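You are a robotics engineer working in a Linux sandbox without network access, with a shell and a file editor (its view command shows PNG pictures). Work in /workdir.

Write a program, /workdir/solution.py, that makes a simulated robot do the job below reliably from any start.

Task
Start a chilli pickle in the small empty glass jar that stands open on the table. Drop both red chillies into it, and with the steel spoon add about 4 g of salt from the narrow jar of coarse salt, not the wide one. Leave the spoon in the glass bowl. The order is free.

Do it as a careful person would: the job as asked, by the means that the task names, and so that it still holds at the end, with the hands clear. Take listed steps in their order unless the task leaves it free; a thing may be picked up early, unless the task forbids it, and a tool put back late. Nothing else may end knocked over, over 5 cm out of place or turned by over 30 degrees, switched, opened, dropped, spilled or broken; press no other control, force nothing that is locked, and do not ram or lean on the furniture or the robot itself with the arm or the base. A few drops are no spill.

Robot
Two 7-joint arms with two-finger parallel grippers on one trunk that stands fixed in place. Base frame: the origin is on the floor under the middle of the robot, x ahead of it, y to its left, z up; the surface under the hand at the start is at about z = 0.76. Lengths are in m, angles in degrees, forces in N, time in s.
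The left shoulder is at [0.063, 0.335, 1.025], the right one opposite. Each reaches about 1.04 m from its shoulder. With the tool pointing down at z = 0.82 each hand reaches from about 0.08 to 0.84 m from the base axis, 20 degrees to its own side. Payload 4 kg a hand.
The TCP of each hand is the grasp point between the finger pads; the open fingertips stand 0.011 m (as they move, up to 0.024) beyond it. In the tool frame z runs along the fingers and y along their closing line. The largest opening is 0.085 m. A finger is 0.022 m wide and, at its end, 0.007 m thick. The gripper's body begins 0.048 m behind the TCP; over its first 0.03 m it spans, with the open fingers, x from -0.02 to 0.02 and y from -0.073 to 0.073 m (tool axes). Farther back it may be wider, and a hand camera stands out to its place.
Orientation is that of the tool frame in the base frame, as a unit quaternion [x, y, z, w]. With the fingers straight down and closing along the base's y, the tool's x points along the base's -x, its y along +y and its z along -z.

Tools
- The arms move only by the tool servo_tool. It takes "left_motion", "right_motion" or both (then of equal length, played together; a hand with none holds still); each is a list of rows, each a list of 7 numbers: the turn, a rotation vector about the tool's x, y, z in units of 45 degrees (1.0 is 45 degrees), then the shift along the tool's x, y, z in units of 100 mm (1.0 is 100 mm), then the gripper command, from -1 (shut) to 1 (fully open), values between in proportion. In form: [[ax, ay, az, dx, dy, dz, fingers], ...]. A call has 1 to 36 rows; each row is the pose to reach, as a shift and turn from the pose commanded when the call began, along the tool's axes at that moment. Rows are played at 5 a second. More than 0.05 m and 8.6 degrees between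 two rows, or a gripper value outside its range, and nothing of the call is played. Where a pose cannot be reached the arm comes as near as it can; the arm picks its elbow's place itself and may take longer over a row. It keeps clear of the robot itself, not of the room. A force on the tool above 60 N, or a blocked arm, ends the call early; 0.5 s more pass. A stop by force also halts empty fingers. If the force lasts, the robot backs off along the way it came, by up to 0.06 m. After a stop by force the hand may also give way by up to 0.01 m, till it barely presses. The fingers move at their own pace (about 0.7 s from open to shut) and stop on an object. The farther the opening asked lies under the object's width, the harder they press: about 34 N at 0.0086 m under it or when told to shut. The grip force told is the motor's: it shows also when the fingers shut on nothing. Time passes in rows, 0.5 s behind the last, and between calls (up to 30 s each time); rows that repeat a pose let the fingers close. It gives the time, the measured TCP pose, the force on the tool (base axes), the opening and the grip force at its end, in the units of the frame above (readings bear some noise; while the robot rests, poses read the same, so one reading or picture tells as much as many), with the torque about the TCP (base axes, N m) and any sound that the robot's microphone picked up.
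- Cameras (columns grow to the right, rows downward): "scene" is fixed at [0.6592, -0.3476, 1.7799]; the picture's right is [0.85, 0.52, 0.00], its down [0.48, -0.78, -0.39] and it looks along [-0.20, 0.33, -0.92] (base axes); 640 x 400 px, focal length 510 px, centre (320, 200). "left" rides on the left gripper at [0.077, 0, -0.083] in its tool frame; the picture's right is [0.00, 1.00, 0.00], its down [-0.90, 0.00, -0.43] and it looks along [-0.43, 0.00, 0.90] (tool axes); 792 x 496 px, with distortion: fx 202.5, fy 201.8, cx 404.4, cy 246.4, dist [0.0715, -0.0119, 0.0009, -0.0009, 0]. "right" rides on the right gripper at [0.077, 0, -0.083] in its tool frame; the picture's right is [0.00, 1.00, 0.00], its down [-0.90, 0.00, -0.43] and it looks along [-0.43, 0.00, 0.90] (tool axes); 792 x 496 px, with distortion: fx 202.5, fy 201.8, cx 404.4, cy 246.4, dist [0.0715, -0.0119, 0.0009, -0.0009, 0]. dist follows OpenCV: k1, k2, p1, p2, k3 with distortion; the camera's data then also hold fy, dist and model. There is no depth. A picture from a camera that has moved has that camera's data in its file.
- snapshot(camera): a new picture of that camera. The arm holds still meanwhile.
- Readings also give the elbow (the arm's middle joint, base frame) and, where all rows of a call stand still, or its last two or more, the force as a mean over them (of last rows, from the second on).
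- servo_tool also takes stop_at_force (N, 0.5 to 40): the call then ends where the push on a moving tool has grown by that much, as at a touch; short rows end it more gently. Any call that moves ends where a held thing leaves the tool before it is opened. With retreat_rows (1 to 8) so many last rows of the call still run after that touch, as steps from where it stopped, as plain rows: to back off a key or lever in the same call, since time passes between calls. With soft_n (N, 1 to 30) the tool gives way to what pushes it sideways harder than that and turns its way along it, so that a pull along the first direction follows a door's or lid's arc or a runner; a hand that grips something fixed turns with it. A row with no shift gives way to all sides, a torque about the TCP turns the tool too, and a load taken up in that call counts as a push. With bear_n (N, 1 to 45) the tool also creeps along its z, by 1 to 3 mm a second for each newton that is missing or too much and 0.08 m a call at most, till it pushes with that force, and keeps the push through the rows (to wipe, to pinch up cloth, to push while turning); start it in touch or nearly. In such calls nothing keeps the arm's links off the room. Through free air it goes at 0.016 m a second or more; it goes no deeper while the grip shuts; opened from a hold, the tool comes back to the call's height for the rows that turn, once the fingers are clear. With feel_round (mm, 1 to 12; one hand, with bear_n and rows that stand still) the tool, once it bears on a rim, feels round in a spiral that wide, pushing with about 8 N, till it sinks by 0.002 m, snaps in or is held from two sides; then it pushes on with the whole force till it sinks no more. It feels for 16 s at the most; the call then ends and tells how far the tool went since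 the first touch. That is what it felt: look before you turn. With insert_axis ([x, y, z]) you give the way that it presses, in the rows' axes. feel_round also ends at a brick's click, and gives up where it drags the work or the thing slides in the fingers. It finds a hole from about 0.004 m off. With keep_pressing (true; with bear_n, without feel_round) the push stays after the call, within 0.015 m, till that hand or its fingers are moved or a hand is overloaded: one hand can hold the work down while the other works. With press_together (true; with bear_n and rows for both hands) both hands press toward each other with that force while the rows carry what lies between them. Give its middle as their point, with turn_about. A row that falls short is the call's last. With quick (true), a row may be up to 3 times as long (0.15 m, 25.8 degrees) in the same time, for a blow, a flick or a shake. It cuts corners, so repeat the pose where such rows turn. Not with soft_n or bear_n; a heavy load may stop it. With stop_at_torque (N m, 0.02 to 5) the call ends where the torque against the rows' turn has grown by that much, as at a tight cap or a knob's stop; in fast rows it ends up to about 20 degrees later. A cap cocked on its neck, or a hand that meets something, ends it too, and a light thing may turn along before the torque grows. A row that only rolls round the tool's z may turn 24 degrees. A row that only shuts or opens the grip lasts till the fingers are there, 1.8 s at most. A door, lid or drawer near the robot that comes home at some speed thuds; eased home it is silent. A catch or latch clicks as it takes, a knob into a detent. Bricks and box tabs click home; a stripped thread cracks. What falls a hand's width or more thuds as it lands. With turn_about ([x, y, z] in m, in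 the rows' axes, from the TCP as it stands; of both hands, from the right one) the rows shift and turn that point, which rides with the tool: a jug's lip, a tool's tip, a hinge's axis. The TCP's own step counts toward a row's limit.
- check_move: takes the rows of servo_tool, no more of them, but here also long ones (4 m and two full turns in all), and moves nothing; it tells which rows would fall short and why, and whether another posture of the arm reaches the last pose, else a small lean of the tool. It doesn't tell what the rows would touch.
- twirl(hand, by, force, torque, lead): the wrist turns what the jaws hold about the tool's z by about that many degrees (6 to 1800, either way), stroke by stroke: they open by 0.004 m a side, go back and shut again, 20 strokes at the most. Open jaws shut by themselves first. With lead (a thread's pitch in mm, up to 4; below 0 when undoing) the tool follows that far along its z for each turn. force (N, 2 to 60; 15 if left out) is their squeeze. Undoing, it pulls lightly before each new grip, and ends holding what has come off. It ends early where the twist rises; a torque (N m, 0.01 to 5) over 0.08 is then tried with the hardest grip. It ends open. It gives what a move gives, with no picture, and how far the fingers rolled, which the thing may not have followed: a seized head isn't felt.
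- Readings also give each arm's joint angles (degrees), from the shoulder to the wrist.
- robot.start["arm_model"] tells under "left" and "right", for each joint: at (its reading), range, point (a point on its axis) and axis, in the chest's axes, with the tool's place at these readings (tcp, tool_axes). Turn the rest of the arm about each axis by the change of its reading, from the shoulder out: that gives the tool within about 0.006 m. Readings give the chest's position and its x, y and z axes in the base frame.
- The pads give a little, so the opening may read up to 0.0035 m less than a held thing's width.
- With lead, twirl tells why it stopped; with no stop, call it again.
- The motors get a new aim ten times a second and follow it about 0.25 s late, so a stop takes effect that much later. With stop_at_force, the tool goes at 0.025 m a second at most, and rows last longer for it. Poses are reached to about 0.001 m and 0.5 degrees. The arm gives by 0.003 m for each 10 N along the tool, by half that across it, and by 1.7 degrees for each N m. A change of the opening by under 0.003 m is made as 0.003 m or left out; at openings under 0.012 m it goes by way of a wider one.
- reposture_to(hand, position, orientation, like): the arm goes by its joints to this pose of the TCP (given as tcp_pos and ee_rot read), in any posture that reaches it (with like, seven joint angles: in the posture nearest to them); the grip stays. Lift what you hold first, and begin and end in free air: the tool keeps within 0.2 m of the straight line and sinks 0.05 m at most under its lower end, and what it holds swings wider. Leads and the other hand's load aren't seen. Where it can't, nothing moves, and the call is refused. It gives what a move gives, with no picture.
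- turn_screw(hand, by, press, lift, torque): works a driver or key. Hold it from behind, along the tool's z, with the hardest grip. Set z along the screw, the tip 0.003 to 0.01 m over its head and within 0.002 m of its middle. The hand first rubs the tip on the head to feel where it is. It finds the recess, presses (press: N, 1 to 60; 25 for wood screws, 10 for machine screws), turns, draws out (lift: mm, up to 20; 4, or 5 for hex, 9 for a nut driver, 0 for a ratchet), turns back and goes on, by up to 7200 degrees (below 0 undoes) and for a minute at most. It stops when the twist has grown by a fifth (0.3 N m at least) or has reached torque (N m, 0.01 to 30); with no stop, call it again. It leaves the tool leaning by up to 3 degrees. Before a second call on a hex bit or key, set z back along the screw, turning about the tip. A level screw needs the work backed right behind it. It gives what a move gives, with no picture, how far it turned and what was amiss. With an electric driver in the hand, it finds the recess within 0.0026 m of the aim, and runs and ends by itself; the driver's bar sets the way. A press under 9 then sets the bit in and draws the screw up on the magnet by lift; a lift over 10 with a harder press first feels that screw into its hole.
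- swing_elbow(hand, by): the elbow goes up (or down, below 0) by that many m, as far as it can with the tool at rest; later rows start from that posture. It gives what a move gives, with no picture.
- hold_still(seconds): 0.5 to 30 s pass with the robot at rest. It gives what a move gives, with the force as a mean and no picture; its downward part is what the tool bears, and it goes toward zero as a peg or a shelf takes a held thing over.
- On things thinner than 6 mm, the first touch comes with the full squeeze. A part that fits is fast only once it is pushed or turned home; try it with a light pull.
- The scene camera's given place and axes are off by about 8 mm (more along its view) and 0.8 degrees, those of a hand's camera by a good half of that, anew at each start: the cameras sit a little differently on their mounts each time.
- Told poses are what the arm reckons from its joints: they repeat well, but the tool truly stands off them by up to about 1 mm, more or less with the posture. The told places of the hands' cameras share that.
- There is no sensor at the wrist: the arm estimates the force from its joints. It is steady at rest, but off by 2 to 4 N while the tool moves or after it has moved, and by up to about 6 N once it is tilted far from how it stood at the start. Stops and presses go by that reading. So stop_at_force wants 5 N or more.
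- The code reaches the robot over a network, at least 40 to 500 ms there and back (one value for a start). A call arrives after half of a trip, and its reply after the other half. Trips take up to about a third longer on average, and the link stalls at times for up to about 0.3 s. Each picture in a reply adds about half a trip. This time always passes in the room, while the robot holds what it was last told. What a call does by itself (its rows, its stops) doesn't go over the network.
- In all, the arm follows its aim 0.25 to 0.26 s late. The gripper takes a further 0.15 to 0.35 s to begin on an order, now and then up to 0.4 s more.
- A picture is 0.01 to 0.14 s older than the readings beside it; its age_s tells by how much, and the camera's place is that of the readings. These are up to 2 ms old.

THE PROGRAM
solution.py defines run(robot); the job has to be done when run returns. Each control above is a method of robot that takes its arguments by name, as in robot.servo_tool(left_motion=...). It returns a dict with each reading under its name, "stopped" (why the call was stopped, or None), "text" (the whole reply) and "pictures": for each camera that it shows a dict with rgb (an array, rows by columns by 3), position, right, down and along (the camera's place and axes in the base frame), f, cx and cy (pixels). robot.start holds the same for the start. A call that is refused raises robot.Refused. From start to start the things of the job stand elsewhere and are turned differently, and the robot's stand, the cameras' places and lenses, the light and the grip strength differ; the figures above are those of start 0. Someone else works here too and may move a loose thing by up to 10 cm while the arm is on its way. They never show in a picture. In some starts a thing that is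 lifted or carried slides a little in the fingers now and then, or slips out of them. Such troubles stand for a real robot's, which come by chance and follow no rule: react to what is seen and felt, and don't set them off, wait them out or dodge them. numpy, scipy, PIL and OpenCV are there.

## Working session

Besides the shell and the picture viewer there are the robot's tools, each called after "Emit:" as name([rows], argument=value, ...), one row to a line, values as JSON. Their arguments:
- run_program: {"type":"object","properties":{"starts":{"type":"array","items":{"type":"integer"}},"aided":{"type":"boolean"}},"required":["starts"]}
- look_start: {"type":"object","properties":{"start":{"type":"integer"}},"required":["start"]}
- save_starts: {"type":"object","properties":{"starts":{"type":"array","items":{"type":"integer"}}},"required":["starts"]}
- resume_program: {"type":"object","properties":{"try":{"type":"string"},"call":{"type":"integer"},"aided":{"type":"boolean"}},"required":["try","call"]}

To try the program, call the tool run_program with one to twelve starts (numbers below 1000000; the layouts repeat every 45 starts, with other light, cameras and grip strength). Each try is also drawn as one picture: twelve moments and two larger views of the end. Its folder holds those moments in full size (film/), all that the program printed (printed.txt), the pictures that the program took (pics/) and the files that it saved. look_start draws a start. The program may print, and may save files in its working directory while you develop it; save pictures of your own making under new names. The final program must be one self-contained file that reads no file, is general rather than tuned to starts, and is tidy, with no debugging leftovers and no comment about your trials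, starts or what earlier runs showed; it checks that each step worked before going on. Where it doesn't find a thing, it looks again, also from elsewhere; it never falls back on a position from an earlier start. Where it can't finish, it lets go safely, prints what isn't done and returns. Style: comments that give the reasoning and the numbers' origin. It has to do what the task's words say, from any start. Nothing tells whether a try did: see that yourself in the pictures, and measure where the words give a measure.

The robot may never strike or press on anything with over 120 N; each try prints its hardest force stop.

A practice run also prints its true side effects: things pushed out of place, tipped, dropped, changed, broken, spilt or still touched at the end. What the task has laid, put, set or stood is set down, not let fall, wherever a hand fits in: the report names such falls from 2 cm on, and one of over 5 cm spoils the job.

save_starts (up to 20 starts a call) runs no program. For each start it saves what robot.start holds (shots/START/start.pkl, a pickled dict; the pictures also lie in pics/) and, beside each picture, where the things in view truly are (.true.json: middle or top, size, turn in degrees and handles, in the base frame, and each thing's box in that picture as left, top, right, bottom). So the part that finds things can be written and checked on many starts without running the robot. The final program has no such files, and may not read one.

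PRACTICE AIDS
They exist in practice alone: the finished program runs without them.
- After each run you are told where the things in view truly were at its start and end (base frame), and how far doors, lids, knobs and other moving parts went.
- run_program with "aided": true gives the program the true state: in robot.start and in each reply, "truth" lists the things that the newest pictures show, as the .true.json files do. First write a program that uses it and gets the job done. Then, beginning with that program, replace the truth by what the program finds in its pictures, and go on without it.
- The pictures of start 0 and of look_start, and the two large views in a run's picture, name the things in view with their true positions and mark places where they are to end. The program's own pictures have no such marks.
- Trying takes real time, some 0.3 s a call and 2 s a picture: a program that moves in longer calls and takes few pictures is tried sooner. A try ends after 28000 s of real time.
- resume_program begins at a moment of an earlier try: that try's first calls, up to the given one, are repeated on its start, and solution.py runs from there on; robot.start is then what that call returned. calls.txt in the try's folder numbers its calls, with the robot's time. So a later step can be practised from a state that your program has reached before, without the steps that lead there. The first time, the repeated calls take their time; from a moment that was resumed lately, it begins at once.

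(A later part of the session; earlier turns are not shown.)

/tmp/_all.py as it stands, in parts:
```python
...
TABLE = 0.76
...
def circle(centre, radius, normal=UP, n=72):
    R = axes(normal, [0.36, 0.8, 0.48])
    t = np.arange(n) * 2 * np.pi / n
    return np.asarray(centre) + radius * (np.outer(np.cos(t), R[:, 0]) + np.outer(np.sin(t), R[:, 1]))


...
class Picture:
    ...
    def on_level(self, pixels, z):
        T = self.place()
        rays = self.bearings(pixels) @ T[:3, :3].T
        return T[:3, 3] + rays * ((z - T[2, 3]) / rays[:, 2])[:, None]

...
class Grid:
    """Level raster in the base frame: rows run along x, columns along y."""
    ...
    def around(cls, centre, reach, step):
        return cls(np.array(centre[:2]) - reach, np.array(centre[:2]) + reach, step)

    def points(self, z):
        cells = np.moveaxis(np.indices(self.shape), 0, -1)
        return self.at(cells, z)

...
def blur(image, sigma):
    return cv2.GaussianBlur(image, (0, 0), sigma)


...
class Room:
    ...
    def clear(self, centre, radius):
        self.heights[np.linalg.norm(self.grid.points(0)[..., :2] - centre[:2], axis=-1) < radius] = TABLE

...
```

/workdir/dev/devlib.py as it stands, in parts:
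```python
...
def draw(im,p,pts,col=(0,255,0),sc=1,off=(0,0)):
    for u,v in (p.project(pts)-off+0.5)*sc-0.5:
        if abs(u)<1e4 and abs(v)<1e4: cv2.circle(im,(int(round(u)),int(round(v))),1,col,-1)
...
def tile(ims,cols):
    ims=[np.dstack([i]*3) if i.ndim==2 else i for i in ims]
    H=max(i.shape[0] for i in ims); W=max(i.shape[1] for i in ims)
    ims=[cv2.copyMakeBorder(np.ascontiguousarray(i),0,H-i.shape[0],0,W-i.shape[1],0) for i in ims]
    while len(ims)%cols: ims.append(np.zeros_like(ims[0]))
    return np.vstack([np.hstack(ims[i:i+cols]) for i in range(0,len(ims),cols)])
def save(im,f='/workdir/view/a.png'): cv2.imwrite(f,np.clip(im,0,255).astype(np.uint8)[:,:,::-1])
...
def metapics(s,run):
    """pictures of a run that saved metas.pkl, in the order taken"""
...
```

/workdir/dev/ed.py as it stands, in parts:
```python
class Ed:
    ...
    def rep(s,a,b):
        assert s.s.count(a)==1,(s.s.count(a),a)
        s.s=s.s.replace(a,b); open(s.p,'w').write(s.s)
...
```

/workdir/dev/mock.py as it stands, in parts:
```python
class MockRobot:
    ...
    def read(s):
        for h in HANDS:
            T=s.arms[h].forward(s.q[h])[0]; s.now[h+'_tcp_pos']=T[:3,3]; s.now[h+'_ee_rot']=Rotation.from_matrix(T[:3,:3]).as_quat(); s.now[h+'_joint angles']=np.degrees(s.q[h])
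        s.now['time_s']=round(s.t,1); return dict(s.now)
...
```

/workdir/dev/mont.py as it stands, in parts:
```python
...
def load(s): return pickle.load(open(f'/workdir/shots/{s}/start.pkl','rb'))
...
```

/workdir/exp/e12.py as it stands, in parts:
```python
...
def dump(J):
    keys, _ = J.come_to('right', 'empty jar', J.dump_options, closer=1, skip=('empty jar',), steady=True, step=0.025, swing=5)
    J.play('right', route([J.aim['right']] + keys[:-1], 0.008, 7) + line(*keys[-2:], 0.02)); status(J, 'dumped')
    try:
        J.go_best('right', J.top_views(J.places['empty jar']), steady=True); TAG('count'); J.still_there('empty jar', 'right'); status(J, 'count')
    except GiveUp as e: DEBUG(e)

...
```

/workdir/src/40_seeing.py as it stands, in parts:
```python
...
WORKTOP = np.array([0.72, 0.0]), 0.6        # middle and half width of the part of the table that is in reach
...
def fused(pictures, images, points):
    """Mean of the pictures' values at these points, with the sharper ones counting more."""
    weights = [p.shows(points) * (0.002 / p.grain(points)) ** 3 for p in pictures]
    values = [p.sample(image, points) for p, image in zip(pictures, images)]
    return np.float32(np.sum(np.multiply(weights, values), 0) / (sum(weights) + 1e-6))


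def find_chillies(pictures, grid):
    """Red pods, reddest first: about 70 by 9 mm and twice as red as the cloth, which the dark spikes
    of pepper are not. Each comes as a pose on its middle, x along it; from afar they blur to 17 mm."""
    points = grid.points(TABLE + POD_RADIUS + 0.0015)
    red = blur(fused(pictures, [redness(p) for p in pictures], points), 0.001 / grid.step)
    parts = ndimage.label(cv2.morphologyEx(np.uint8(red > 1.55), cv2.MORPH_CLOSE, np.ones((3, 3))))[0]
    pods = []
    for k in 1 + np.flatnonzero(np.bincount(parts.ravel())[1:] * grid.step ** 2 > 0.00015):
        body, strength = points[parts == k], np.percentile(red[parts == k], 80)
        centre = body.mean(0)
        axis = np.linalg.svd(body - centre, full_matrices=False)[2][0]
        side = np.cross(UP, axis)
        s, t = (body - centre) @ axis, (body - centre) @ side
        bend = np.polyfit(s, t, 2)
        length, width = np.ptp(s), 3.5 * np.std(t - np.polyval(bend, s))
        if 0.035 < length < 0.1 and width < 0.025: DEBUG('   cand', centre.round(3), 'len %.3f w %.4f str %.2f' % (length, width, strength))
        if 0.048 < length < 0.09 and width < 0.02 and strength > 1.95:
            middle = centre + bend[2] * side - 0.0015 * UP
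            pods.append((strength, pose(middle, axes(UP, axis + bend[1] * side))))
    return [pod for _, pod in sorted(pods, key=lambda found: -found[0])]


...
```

View /workdir/view/a.png

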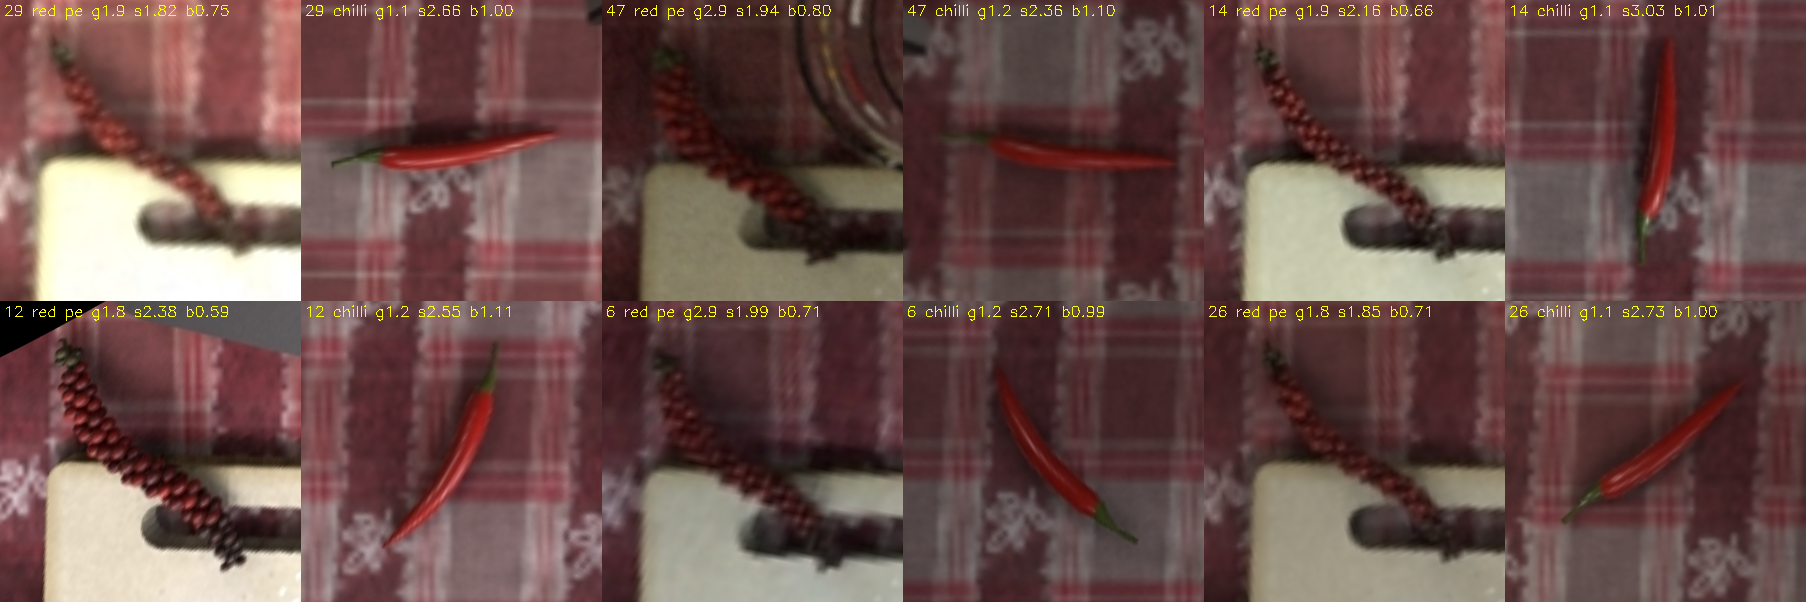

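```bash
cd /workdir; cat > /tmp/e5.py <<'E'
exec(open('/workdir/dev/ed.py').read())
e=Ed('src/40_seeing.py')
e.rep('''    """Red pods, reddest first: about 70 by 9 mm and twice as red as the cloth, which the dark spikes
    of pepper are not. Each comes as a pose on its middle, x along it; from afar they blur to 17 mm."""''','''    """Red pods, reddest first: about 70 by 9 mm, two to three times as red as the cloth and as bright, which
    the dark spikes of pepper are not. Each comes as a pose on its middle, x along it; from afar they blur to 17 mm."""''')
e.rep('''    parts = ndimage.label(cv2.morphologyEx(np.uint8(red > 1.55)''','''    light = fused(pictures, [np.log(p.rgb[..., 0].astype(np.float32) + 8) for p in pictures], points)
    cloth = np.float32((red > 0.3) & (red < 1.3))
    light -= blur(light * cloth, 0.025 / grid.step) / (blur(cloth, 0.025 / grid.step) + 1e-6)
    parts = ndimage.label(cv2.morphologyEx(np.uint8(red > 1.55)''')
e.rep('''        body, strength = points[parts == k], np.percentile(red[parts == k], 80)
''','''        body, strength, bright = points[parts == k], np.percentile(red[parts == k], 80), np.median(light[parts == k])
''')
e.rep("""'len %.3f w %.4f str %.2f' % (length, width, strength))""","""'len %.3f w %.4f str %.2f b %.2f' % (length, width, strength, bright))""")
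E
python3 /tmp/e5.py
cat > /tmp/a7.py <<'E'
exec(open('/workdir/dev/devlib.py').read())
C=[]
def DEBUG(*a):
    if a[0]=='   cand': C.append(a[1:])
rows=[]
for r,s in [('021',s) for s in (29,0,28,18,21,4,6,47)]+[('020',s) for s in (26,27,23,24)]+[('018',14),('019',12),('018',19),('019',22)]+[('024',s) for s in (5,20,13,17,47,4)]:
    P=metapics(s,r); allT=[t for p in P for t in p.m['truth'] or []]
    sets=[('far',P[:6],Grid.around(*WORKTOP,0.002))]
    for p in P[6:]:
        if p.tag in('pod','dropped','down') or p.m['chain'][1]=='search_chillies': sets.append(('near',[p],Grid.around(p.on_level([[400,200]],TABLE)[0],0.22,0.001)))
    for kind,Q,g in sets:
        C.clear(); find_chillies(Q,g)
        for c,x in C:
            v=[float(w) for w in x.split()[1::2]]
            if np.linalg.norm((c-Q[-1].m['places'].get('empty jar',c+1))[:2])<0.09 and kind=='near' and Q[0].tag!='down': continue
            near=min(allT,key=lambda t:np.linalg.norm((np.array(t['centre'])-c)[:2])); d=np.linalg.norm((np.array(near['centre'])-c)[:2])
            rows.append((near['name'] if d<0.035 else 'other',kind,s,Q[-1].k,*v))
pickle.dump(rows,open('/tmp/rows.pkl','wb'))
for name in sorted({r[0] for r in rows}):
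    for kind in('far','near'):
        A=np.array([r[4:] for r in rows if r[:2]==(name,kind) and r[6]>1.8])
        if len(A): print(name,kind,len(A),'len',np.percentile(A[:,0],[0,50,100]).round(3),'str',np.percentile(A[:,2],[0,10,50,100]).round(2),'b',np.percentile(A[:,3],[0,5,50,95,100]).round(2))
print([r for r in rows if r[0]!='chilli' and r[6]>1.9 and r[4]>0.045 and r[5]<0.02])
print([r for r in rows if r[0]=='chilli' and r[7]<-0.05])
E
python3 /tmp/a7.py
```

```text
chilli far 44 len [0.042 0.064 0.075] str [1.81 2.12 2.56 2.87] b [-0.07 -0.03  0.1   0.19  0.22]
chilli near 44 len [0.054 0.069 0.089] str [2.35 2.5  2.76 3.21] b [-0.05  0.08  0.18  0.28  0.33]
garlic bulb near 1 len [0.091 0.091 0.091] str [3.2 3.2 3.2 3.2] b [0.01 0.01 0.01 0.01 0.01]
other far 2 len [0.047 0.053 0.058] str [1.81 1.81 1.83 1.84] b [-0.84 -0.83 -0.76 -0.69 -0.68]
other near 6 len [0.05  0.076 0.079] str [2.66 3.44 4.73 6.3 ] b [-0.28 -0.15  0.42  0.46  0.47]
red pepper spike far 5 len [0.038 0.044 0.058] str [1.82 1.82 1.84 1.97] b [-0.26 -0.25 -0.21 -0.19 -0.19]
red pepper spike near 40 len [0.036 0.051 0.079] str [1.83 1.9  2.   2.13] b [-0.2  -0.17 -0.11 -0.01  0.05]
[('other', 'near', 0, 38, 0.074, 0.0108, 2.66, -0.28), ('other', 'near', 24, 40, 0.078, 0.0176, 4.72, 0.45), ('other', 'near', 24, 48, 0.079, 0.018, 4.74, 0.45), ('red pepper spike', 'far', 14, 5, 0.058, 0.0087, 1.97, -0.22), ('red pepper spike', 'near', 5, 8, 0.065, 0.0089, 2.03, 0.05), ('red pepper spike', 'near', 20, 7, 0.071, 0.0105, 1.93, -0.04), ('red pepper spike', 'near', 20, 8, 0.079, 0.0105, 1.91, -0.09), ('red pepper spike', 'near', 20, 40, 0.048, 0.0101, 1.92, -0.1), ('red pepper spike', 'near', 20, 48, 0.046, 0.0105, 2.0, -0.13), ('red pepper spike', 'near', 20, 49, 0.05, 0.0098, 1.93, -0.14), ('other',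 'near', 20, 49, 0.05, 0.0053, 4.21, 0.23), ('red pepper spike', 'near', 20, 50, 0.047, 0.0108, 2.0, -0.17), ('red pepper spike', 'near', 20, 57, 0.048, 0.01, 1.92, -0.12), ('garlic bulb', 'near', 20, 58, 0.091, 0.0111, 3.2, 0.01), ('red pepper spike', 'near', 20, 58, 0.079, 0.0096, 1.97, -0.15), ('other', 'near', 20, 58, 0.072, 0.0122, 4.93, 0.38), ('red pepper spike', 'near', 20, 59, 0.047, 0.0095, 1.92, -0.18), ('red pepper spike', 'near', 13, 8, 0.058, 0.0096, 1.97, 0.05), ('red pepper spike', 'near', 47, 13, 0.051, 0.0092, 2.01, -0.08), ('red pepper spike', 'near', 47, 14, 0.052, 0.0096, 2.01, -0.11), ('red pepper spike', 'near', 4, 7, 0.052, 0.0093, 2.0, -0.11), ('red pepper spike', 'near', 4, 8, 0.051, 0.0109, 2.07, -0.16), ('red pepper spike', 'near', 4, 9, 0.077, 0.0107, 2.03, -0.15), ('red pepper spike', 'near', 4, 22, 0.077, 0.0111, 2.07, -0.12), ('red pepper spike', 'near', 4, 23, 0.06, 0.0098, 2.02, -0.12), ('red pepper spike', 'near', 4, 34, 0.077, 0.0113, 2.01, -0.06), ('red pepper spike', 'near', 4, 36, 0.078, 0.0113, 2.1, -0.11), ('red pepper spike', 'near', 4, 45, 0.076, 0.012, 1.99, -0.05), ('red pepper spike', 'near', 4, 46, 0.073, 0.0113, 2.07, -0.11), ('red pepper spike', 'near', 4, 47, 0.077, 0.0098, 1.99, -0.1), ('red pepper spike', 'near', 4, 70, 0.077, 0.0114, 2.0, -0.12), ('red pepper spike', 'near', 4, 71, 0.079, 0.01, 2.05, -0.14), ('red pepper spike', 'near', 4, 72, 0.078, 0.0103, 2.04, -0.11), ('red pepper spike', 'near', 4, 92, 0.076, 0.0108, 2.03, -0.03), ('red pepper spike', 'near', 4, 93, 0.049, 0.01, 2.1, -0.17), ('red pepper spike', 'near', 4, 94, 0.049, 0.0105, 2.04, -0.17)]
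[('chilli', 'far', 14, 5, 0.069, 0.0126, 2.87, -0.07)]
```

```bash
cd /workdir; python3 - <<'E'
import pickle,numpy as np
rows=pickle.load(open('/tmp/rows.pkl','rb'))
for name in ('chilli','red pepper spike'):
  for kind in('far','near'):
    print(name,kind,np.sort([round(r[6]+2*r[7],2) for r in rows if r[:2]==(name,kind) and r[4]>0.045 and r[5]<0.02]))
exec(open('/workdir/dev/devlib.py').read())
P=metapics(0,'021'); p=P[38]; print(p.tag,p.m['chain'],[t['centre'] for t in p.m['truth'] if t['name']=='chilli'])
pods=find_chillies([p],Grid.around(p.on_level([[400,200]],TABLE)[0],0.22,0.001))
im=p.rgb.copy()
for q in pods: draw(im,p,circle(q[:3,3],0.04))
P=metapics(24,'020'); p=P[40]; im2=p.rgb.copy()
for q in find_chillies([p],Grid.around(p.on_level([[400,200]],TABLE)[0],0.22,0.001)): draw(im2,p,circle(q[:3,3],0.04))
save(tile([im,im2],2))
E
```

```text
chilli far [2.03 2.09 2.11 2.2  2.23 2.34 2.34 2.43 2.44 2.51 2.54 2.57 2.58 2.59
 2.59 2.59 2.61 2.62 2.64 2.65 2.65 2.66 2.7  2.7  2.71 2.73 2.75 2.75
 2.82 2.84 2.86 2.87 2.89 2.89 2.91 2.92 2.93 2.95 2.96 2.97 3.   3.02
 3.04]
chilli near [2.59 2.71 2.83 2.83 2.85 2.87 2.87 2.92 2.92 2.96 2.97 2.99 2.99 2.99
 3.01 3.03 3.07 3.07 3.08 3.08 3.09 3.09 3.11 3.11 3.12 3.13 3.14 3.15
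 3.19 3.19 3.24 3.27 3.29 3.31 3.32 3.33 3.34 3.37 3.37 3.38 3.51 3.55
 3.64 3.71]
red pepper spike far [1.32 1.53]
red pepper spike near [1.5  1.56 1.65 1.66 1.67 1.68 1.7  1.72 1.73 1.73 1.74 1.75 1.76 1.76
 1.77 1.78 1.78 1.79 1.79 1.82 1.83 1.85 1.85 1.85 1.88 1.89 1.89 1.97
 2.07 2.13]
pod ['view', 'pick_chilli', 'add_chillies', 'insist'] [[0.407, -0.336, 0.763], [0.632, -0.146, 0.791], [0.509, -0.323, 0.763], [0.508, -0.385, 0.763], [0.509, -0.253, 0.764]]
   cand [ 0.406 -0.33   0.766] len 0.071 w 0.0120 str 2.94 b 0.15
   cand [ 0.629 -0.429  0.766] len 0.074 w 0.0108 str 2.66 b -0.28
   cand [ 0.852 -0.391  0.766] len 0.078 w 0.0176 str 4.72 b 0.45
```

View /workdir/view/a.png

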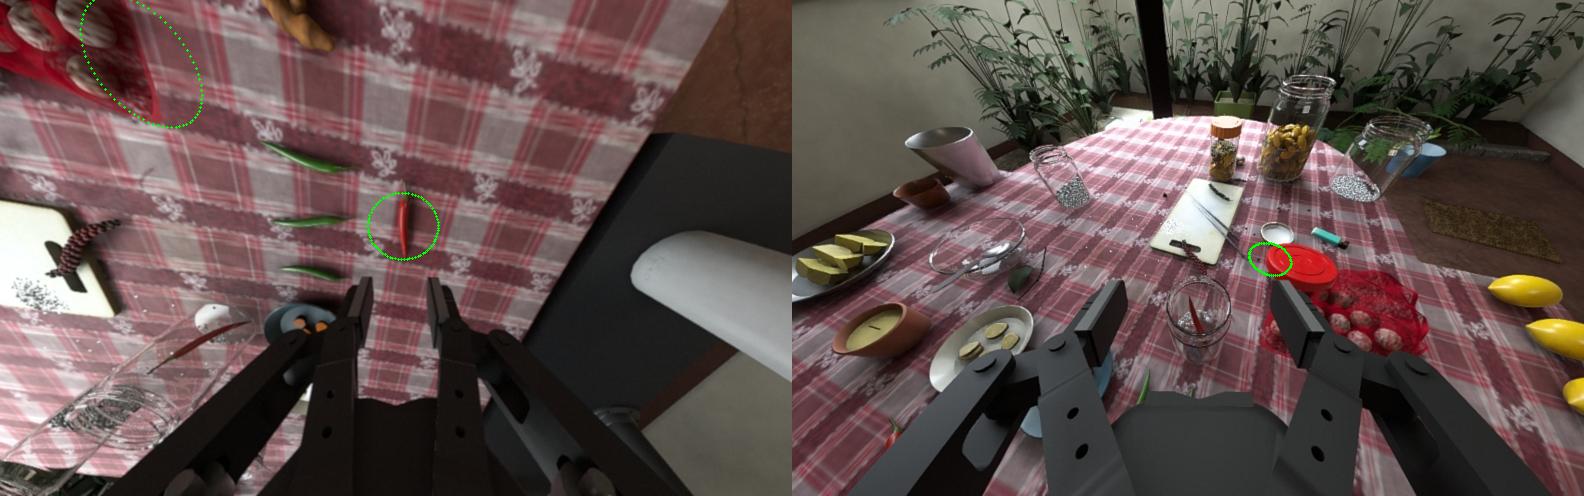

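```bash
cd /workdir && wc -l src/*.py && cat dev/build.sh && cat src/10_geometry.py src/20_camera.py
```

```text
    97 src/10_geometry.py
   179 src/20_camera.py
   362 src/30_arms.py
   114 src/40_seeing.py
   110 src/45_spoon.py
    58 src/47_jar.py
   113 src/48_salt.py
   278 src/60_job.py
   156 src/65_keeping.py
   491 src/70_salt.py
   210 src/80_chillies.py
    31 src/90_run.py
  2199 total
#!/bin/bash
# build.sh [exp file] : solution.py = src/*.py + debug + experiment
cd /workdir; cat src/*.py dev/debug.py $1 > solution.py; python3 -m py_compile solution.py && wc -l solution.py
import itertools

import cv2
import numpy as np
from scipy import ndimage
from scipy.optimize import least_squares, minimize
from scipy.spatial import cKDTree
from scipy.spatial.transform import Rotation

UP = np.array([0.0, 0.0, 1.0])
HANDS = ("left", "right")
OTHER = {"left": "right", "right": "left"}
TABLE = 0.76


def unit(v):
    v = np.asarray(v, float)
    return v / np.linalg.norm(v)


def heading(azimuth, dip=0.0):
    """Unit vector at that azimuth, dip degrees below the level."""
    a, d = np.radians(azimuth), np.radians(dip)
    return np.array([np.cos(a) * np.cos(d), np.sin(a) * np.cos(d), -np.sin(d)])


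def azimuth_of(v):
    return float(np.degrees(np.arctan2(v[1], v[0])))


def dip_of(v):
    return float(np.degrees(np.arcsin(np.clip(-unit(v)[2], -1, 1))))


def wrap(degrees):
    return (degrees + 180.0) % 360.0 - 180.0


def turn(axis, degrees):
    return Rotation.from_rotvec(unit(axis) * np.radians(degrees)).as_matrix()


def axes(z, x):
    """Rotation whose third column is z and whose first is as near to x as can be."""
    z = unit(z)
    x = unit(np.asarray(x, float) - z * np.dot(x, z))
    return np.column_stack([x, np.cross(z, x), z])


def pose(position=(0, 0, 0), rotation=np.eye(3)):
    T = np.eye(4)
    T[:3, :3], T[:3, 3] = rotation, position
    return T


def inverse(T):
    return pose(-T[:3, :3].T @ T[:3, 3], T[:3, :3].T)


def carry(T, points):
    return np.asarray(points, float) @ T[:3, :3].T + T[:3, 3]


def shifted(T, by):
    return pose(T[:3, 3] + by, T[:3, :3])


def swung(T, point, axis, degrees):
    """T turned about the line through point."""
    R = turn(axis, degrees)
    return pose(point + R @ (T[:3, 3] - point), R @ T[:3, :3])


def gap(A, B):
    """Distance (m) and angle (degrees) between two poses."""
    cos = (np.trace(A[:3, :3].T @ B[:3, :3]) - 1) / 2
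    return np.linalg.norm(A[:3, 3] - B[:3, 3]), np.degrees(np.arccos(np.clip(cos, -1, 1)))


def line(A, B, step=0.04, swing=7.5):
    """Poses from A (left out) to B, no more than step and swing apart."""
    distance, angle = gap(A, B)
    n = max(1, int(np.ceil(max(distance / step, angle / swing))))
    spin = Rotation.from_matrix(A[:3, :3].T @ B[:3, :3]).as_rotvec()
    return [pose(A[:3, 3] + (B[:3, 3] - A[:3, 3]) * k / n,
                 A[:3, :3] @ Rotation.from_rotvec(spin * k / n).as_matrix()) for k in range(1, n + 1)]


def route(poses, step=0.04, swing=7.5):
    return [T for A, B in zip(poses, poses[1:]) for T in line(A, B, step, swing)]


def circle(centre, radius, normal=UP, n=72):
    R = axes(normal, [0.36, 0.8, 0.48])
    t = np.arange(n) * 2 * np.pi / n
    return np.asarray(centre) + radius * (np.outer(np.cos(t), R[:, 0]) + np.outer(np.sin(t), R[:, 1]))


# ---------------------------------------------------------------- cameras

class Picture:
    """One picture with its camera. mount (shift and rotation vector, camera axes) is the
    correction to the told place; all pictures of a camera share the same array."""

    def __init__(self, data, mount, name, tool, opening):
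        self.name, self.mount, self.tool, self.opening = name, mount, tool, opening
        self.rgb = np.ascontiguousarray(data["rgb"])
        told = np.column_stack([data["right"], data["down"], data["along"]])
        self.told = pose(data["position"], Rotation.from_matrix(told).as_matrix())
        self.focal = np.array([data["f"], data.get("fy", data["f"])])
        self.centre = np.array([data["cx"], data["cy"]]) - 0.5
        self.dist = np.array(data.get("dist", np.zeros(5)), float)
        self.cover = []         # balls (x, y, z, radius) round what the hand holds, where that is in the way

    def place(self, mount=None):
        m = self.mount if mount is None else mount
        return self.told @ pose(m[:3], Rotation.from_rotvec(m[3:]).as_matrix())

    @property
    def eye(self):
        return self.place()[:3, 3]

    def project(self, points):
        c = carry(inverse(self.place()), points)
        x, y = np.moveaxis(c[..., :2] / np.maximum(c[..., 2:], 1e-4), -1, 0)
        r = np.minimum(x * x + y * y, 6.0)      # beyond the corners the polynomial folds back
        k1, k2, p1, p2 = self.dist[:4]
        g = 1 + k1 * r + k2 * r * r
        return np.stack([x * g + 2 * p1 * x * y + p2 * (r + 2 * x * x),
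                         y * g + 2 * p2 * x * y + p1 * (r + 2 * y * y)], -1) * self.focal + self.centre

    def bearings(self, pixels):
        """Lines of sight in the camera's own axes."""
        seen = ((np.asarray(pixels, float) - self.centre) / self.focal).reshape(-1, 1, 2)
        flat = cv2.undistortPointsIter(seen, np.eye(3), self.dist, None, None, (1, 20, 0))[:, 0]
        return np.column_stack([flat, np.ones(len(flat))])

    def on_level(self, pixels, z):
        T = self.place()
        rays = self.bearings(pixels) @ T[:3, :3].T
        return T[:3, 3] + rays * ((z - T[2, 3]) / rays[:, 2])[:, None]

    def sample(self, image, points):
        pixels = self.project(points).astype(np.float32)
        count = pixels.size // 2
        flat = np.resize(pixels, (-(-count // 512), 512, 2))        # remap takes no very long rows
        values = cv2.remap(image, flat, None, cv2.INTER_LINEAR).reshape((-1,) + image.shape[2:])
        return values[:count].reshape(pixels.shape[:-1] + image.shape[2:])

    def free(self):
        """1 where the picture shows the room and not the camera's own gripper. The outline is that
        of a finger and its link (y and z in mm, on the tool's upper face), drawn 3 mm too large."""
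        mask = np.ones(self.rgb.shape[:2], np.uint8)
        half = 500 * self.opening
        tip = 25 - 13 * (half / 42.5) ** 3          # the fingers draw back as they open
        side = np.array([[0, -44], [0.75 * half - 3, -42], [0.75 * half - 3, tip - 19], [half - 4, tip], [half + 9, tip],
                         [half + 15, tip - 13], [half + 16, tip - 39], [half + 31, tip - 42], [half + 37, tip - 47],
                         [64 + half / 3, -62], [64 + half / 3, -75], [0, -75]])
        shapes = [carry(self.tool, np.column_stack([np.full(len(side), 11), side * [sign, 1]]) / 1000) for sign in (-1, 1)]
        shapes += [circle(centre, radius, centre - self.eye, 16) for *centre, radius in self.cover
                   if (centre - self.eye) @ self.told[:3, 2] > radius]
        for shape in shapes:
            cv2.fillPoly(mask, [np.int32(self.project(shape))], 0)
        return mask

    def shows(self, points):
        return self.sample(self.free().astype(np.float32), points) > 0.99

    def grain(self, points):
        """Size of a pixel at these points, on a level surface (mean of both directions)."""
        rays = np.asarray(points) - self.eye
        distance = np.linalg.norm(rays, axis=-1)
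        return distance / self.focal[0] / np.sqrt(np.maximum(-rays[..., 2] / distance, 0.05))


class Grid:
    """Level raster in the base frame: rows run along x, columns along y."""

    def __init__(self, low, high, step):
        self.low, self.step = np.array(low[:2], float), step
        self.shape = tuple(int(round((b - a) / step)) + 1 for a, b in zip(low[:2], high[:2]))

    @classmethod
    def around(cls, centre, reach, step):
        return cls(np.array(centre[:2]) - reach, np.array(centre[:2]) + reach, step)

    def points(self, z):
        cells = np.moveaxis(np.indices(self.shape), 0, -1)
        return self.at(cells, z)

    def at(self, cells, z):
        xy = self.low + np.asarray(cells, float) * self.step
        return np.concatenate([xy, np.full(xy.shape[:-1] + (1,), z)], -1)

    def cell(self, points):
        return (np.asarray(points)[..., :2] - self.low) / self.step


def blur(image, sigma):
    return cv2.GaussianBlur(image, (0, 0), sigma)


def peak(score):
    """Place of the highest value, to a fraction of a cell."""
    i, j = np.unravel_index(np.argmax(score), score.shape)
    place = np.array([i, j], float)
    if 0 < i < score.shape[0] - 1 and 0 < j < score.shape[1] - 1:
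        for k, (a, b, c) in enumerate((score[i - 1:i + 2, j], score[i, j - 1:j + 2])):
            place[k] += 0.5 * (a - c) / min(a - 2 * b + c, -1e-9)
    return place, float(score[i, j])


def cloth_matches(a, b, reach):
    """Spots of the tablecloth seen in both pictures, as lines of sight in each. reach (cells)
    stays under half of the pattern's 4 cm repeat."""
    grid = Grid((0.15, -0.7), (1.25, 0.7), 0.002)
    points = grid.points(TABLE)
    grains = [p.grain(points) for p in (a, b)]
    usable = a.shows(points) & b.shows(points) & (np.maximum(*grains) < 0.0045)
    half = 13
    usable = cv2.erode(usable.astype(np.uint8), np.ones((2 * half + 7,) * 2, np.uint8), borderValue=0)
    usable[:half + reach + 1] = usable[-half - reach - 1:] = 0
    usable[:, :half + reach + 1] = usable[:, -half - reach - 1:] = 0
    if not usable.any():
        return None
    flat = [blur(p.sample(np.log(p.rgb[..., 1].astype(np.float32) + 12), points), 0.9) for p in (a, b)]
    flat = [f - blur(f, 6) for f in flat]
    corners = cv2.goodFeaturesToTrack(flat[0], 150, 0.02, 12, mask=usable, blockSize=13)
    found = []
    for j, i in [] if corners is None else corners[:, 0].astype(int):
        w = half + reach
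        score = cv2.matchTemplate(flat[1][i - w:i + w + 1, j - w:j + w + 1],
                                  flat[0][i - half:i + half + 1, j - half:j + half + 1], cv2.TM_CCOEFF_NORMED)
        place, best = peak(score)
        if best > 0.75 and np.abs(place - reach).max() < reach - 0.5:
            found.append([i, j, i + place[0] - reach, j + place[1] - reach, np.hypot(grains[0][i, j], grains[1][i, j])])
    if len(found) < 8:
        return None
    found = np.array(found)
    return (a, b, a.bearings(a.project(grid.at(found[:, :2], TABLE))),
            b.bearings(b.project(grid.at(found[:, 2:4], TABLE))), found[:, 4])


def calibrate(pictures, mounts):
    """Finds how each camera sits on its mount: with the right mounts, a spot of the cloth lies
    at the same place in all pictures. The priors are the told errors of the cameras. Returns the
    number of spots that agree."""
    names = sorted({p.name for p in pictures})
    spread = np.tile([0.003, 0.003, 0.006, 0.006, 0.006, 0.006], len(names))

    def misfit(x, pairs):
        trial = dict(zip(names, (x * spread).reshape(-1, 6)))
        parts = [x]
        for a, b, seen_a, seen_b, size in pairs:
            spots = []
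            for p, seen in ((a, seen_a), (b, seen_b)):
                T = p.place(trial[p.name])
                rays = seen @ T[:3, :3].T
                spots.append(T[:2, 3] + rays[:, :2] * ((TABLE - T[2, 3]) / rays[:, 2:]))
            error = (spots[0] - spots[1]) / (0.3 * size[:, None] + 0.0003)
            parts.append((error / (1 + np.sum(error ** 2, 1, keepdims=True) / 4) ** 0.35).ravel())
        return np.concatenate(parts)

    x = np.concatenate([mounts[n] for n in names]) / spread
    agreeing = 0
    for reach in (10, 4):
        pairs = [m for a, b in itertools.combinations(pictures, 2) for m in [cloth_matches(a, b, reach)] if m]
        if not pairs:
            break
        fit = least_squares(misfit, x, args=(pairs,), max_nfev=25)
        x = fit.x
        for n, m in zip(names, (x * spread).reshape(-1, 6)):
            mounts[n][:] = m
        agreeing = int(np.sum(np.hypot(*fit.fun[len(x):].reshape(-1, 2).T) < 1.2))
    return agreeing
```

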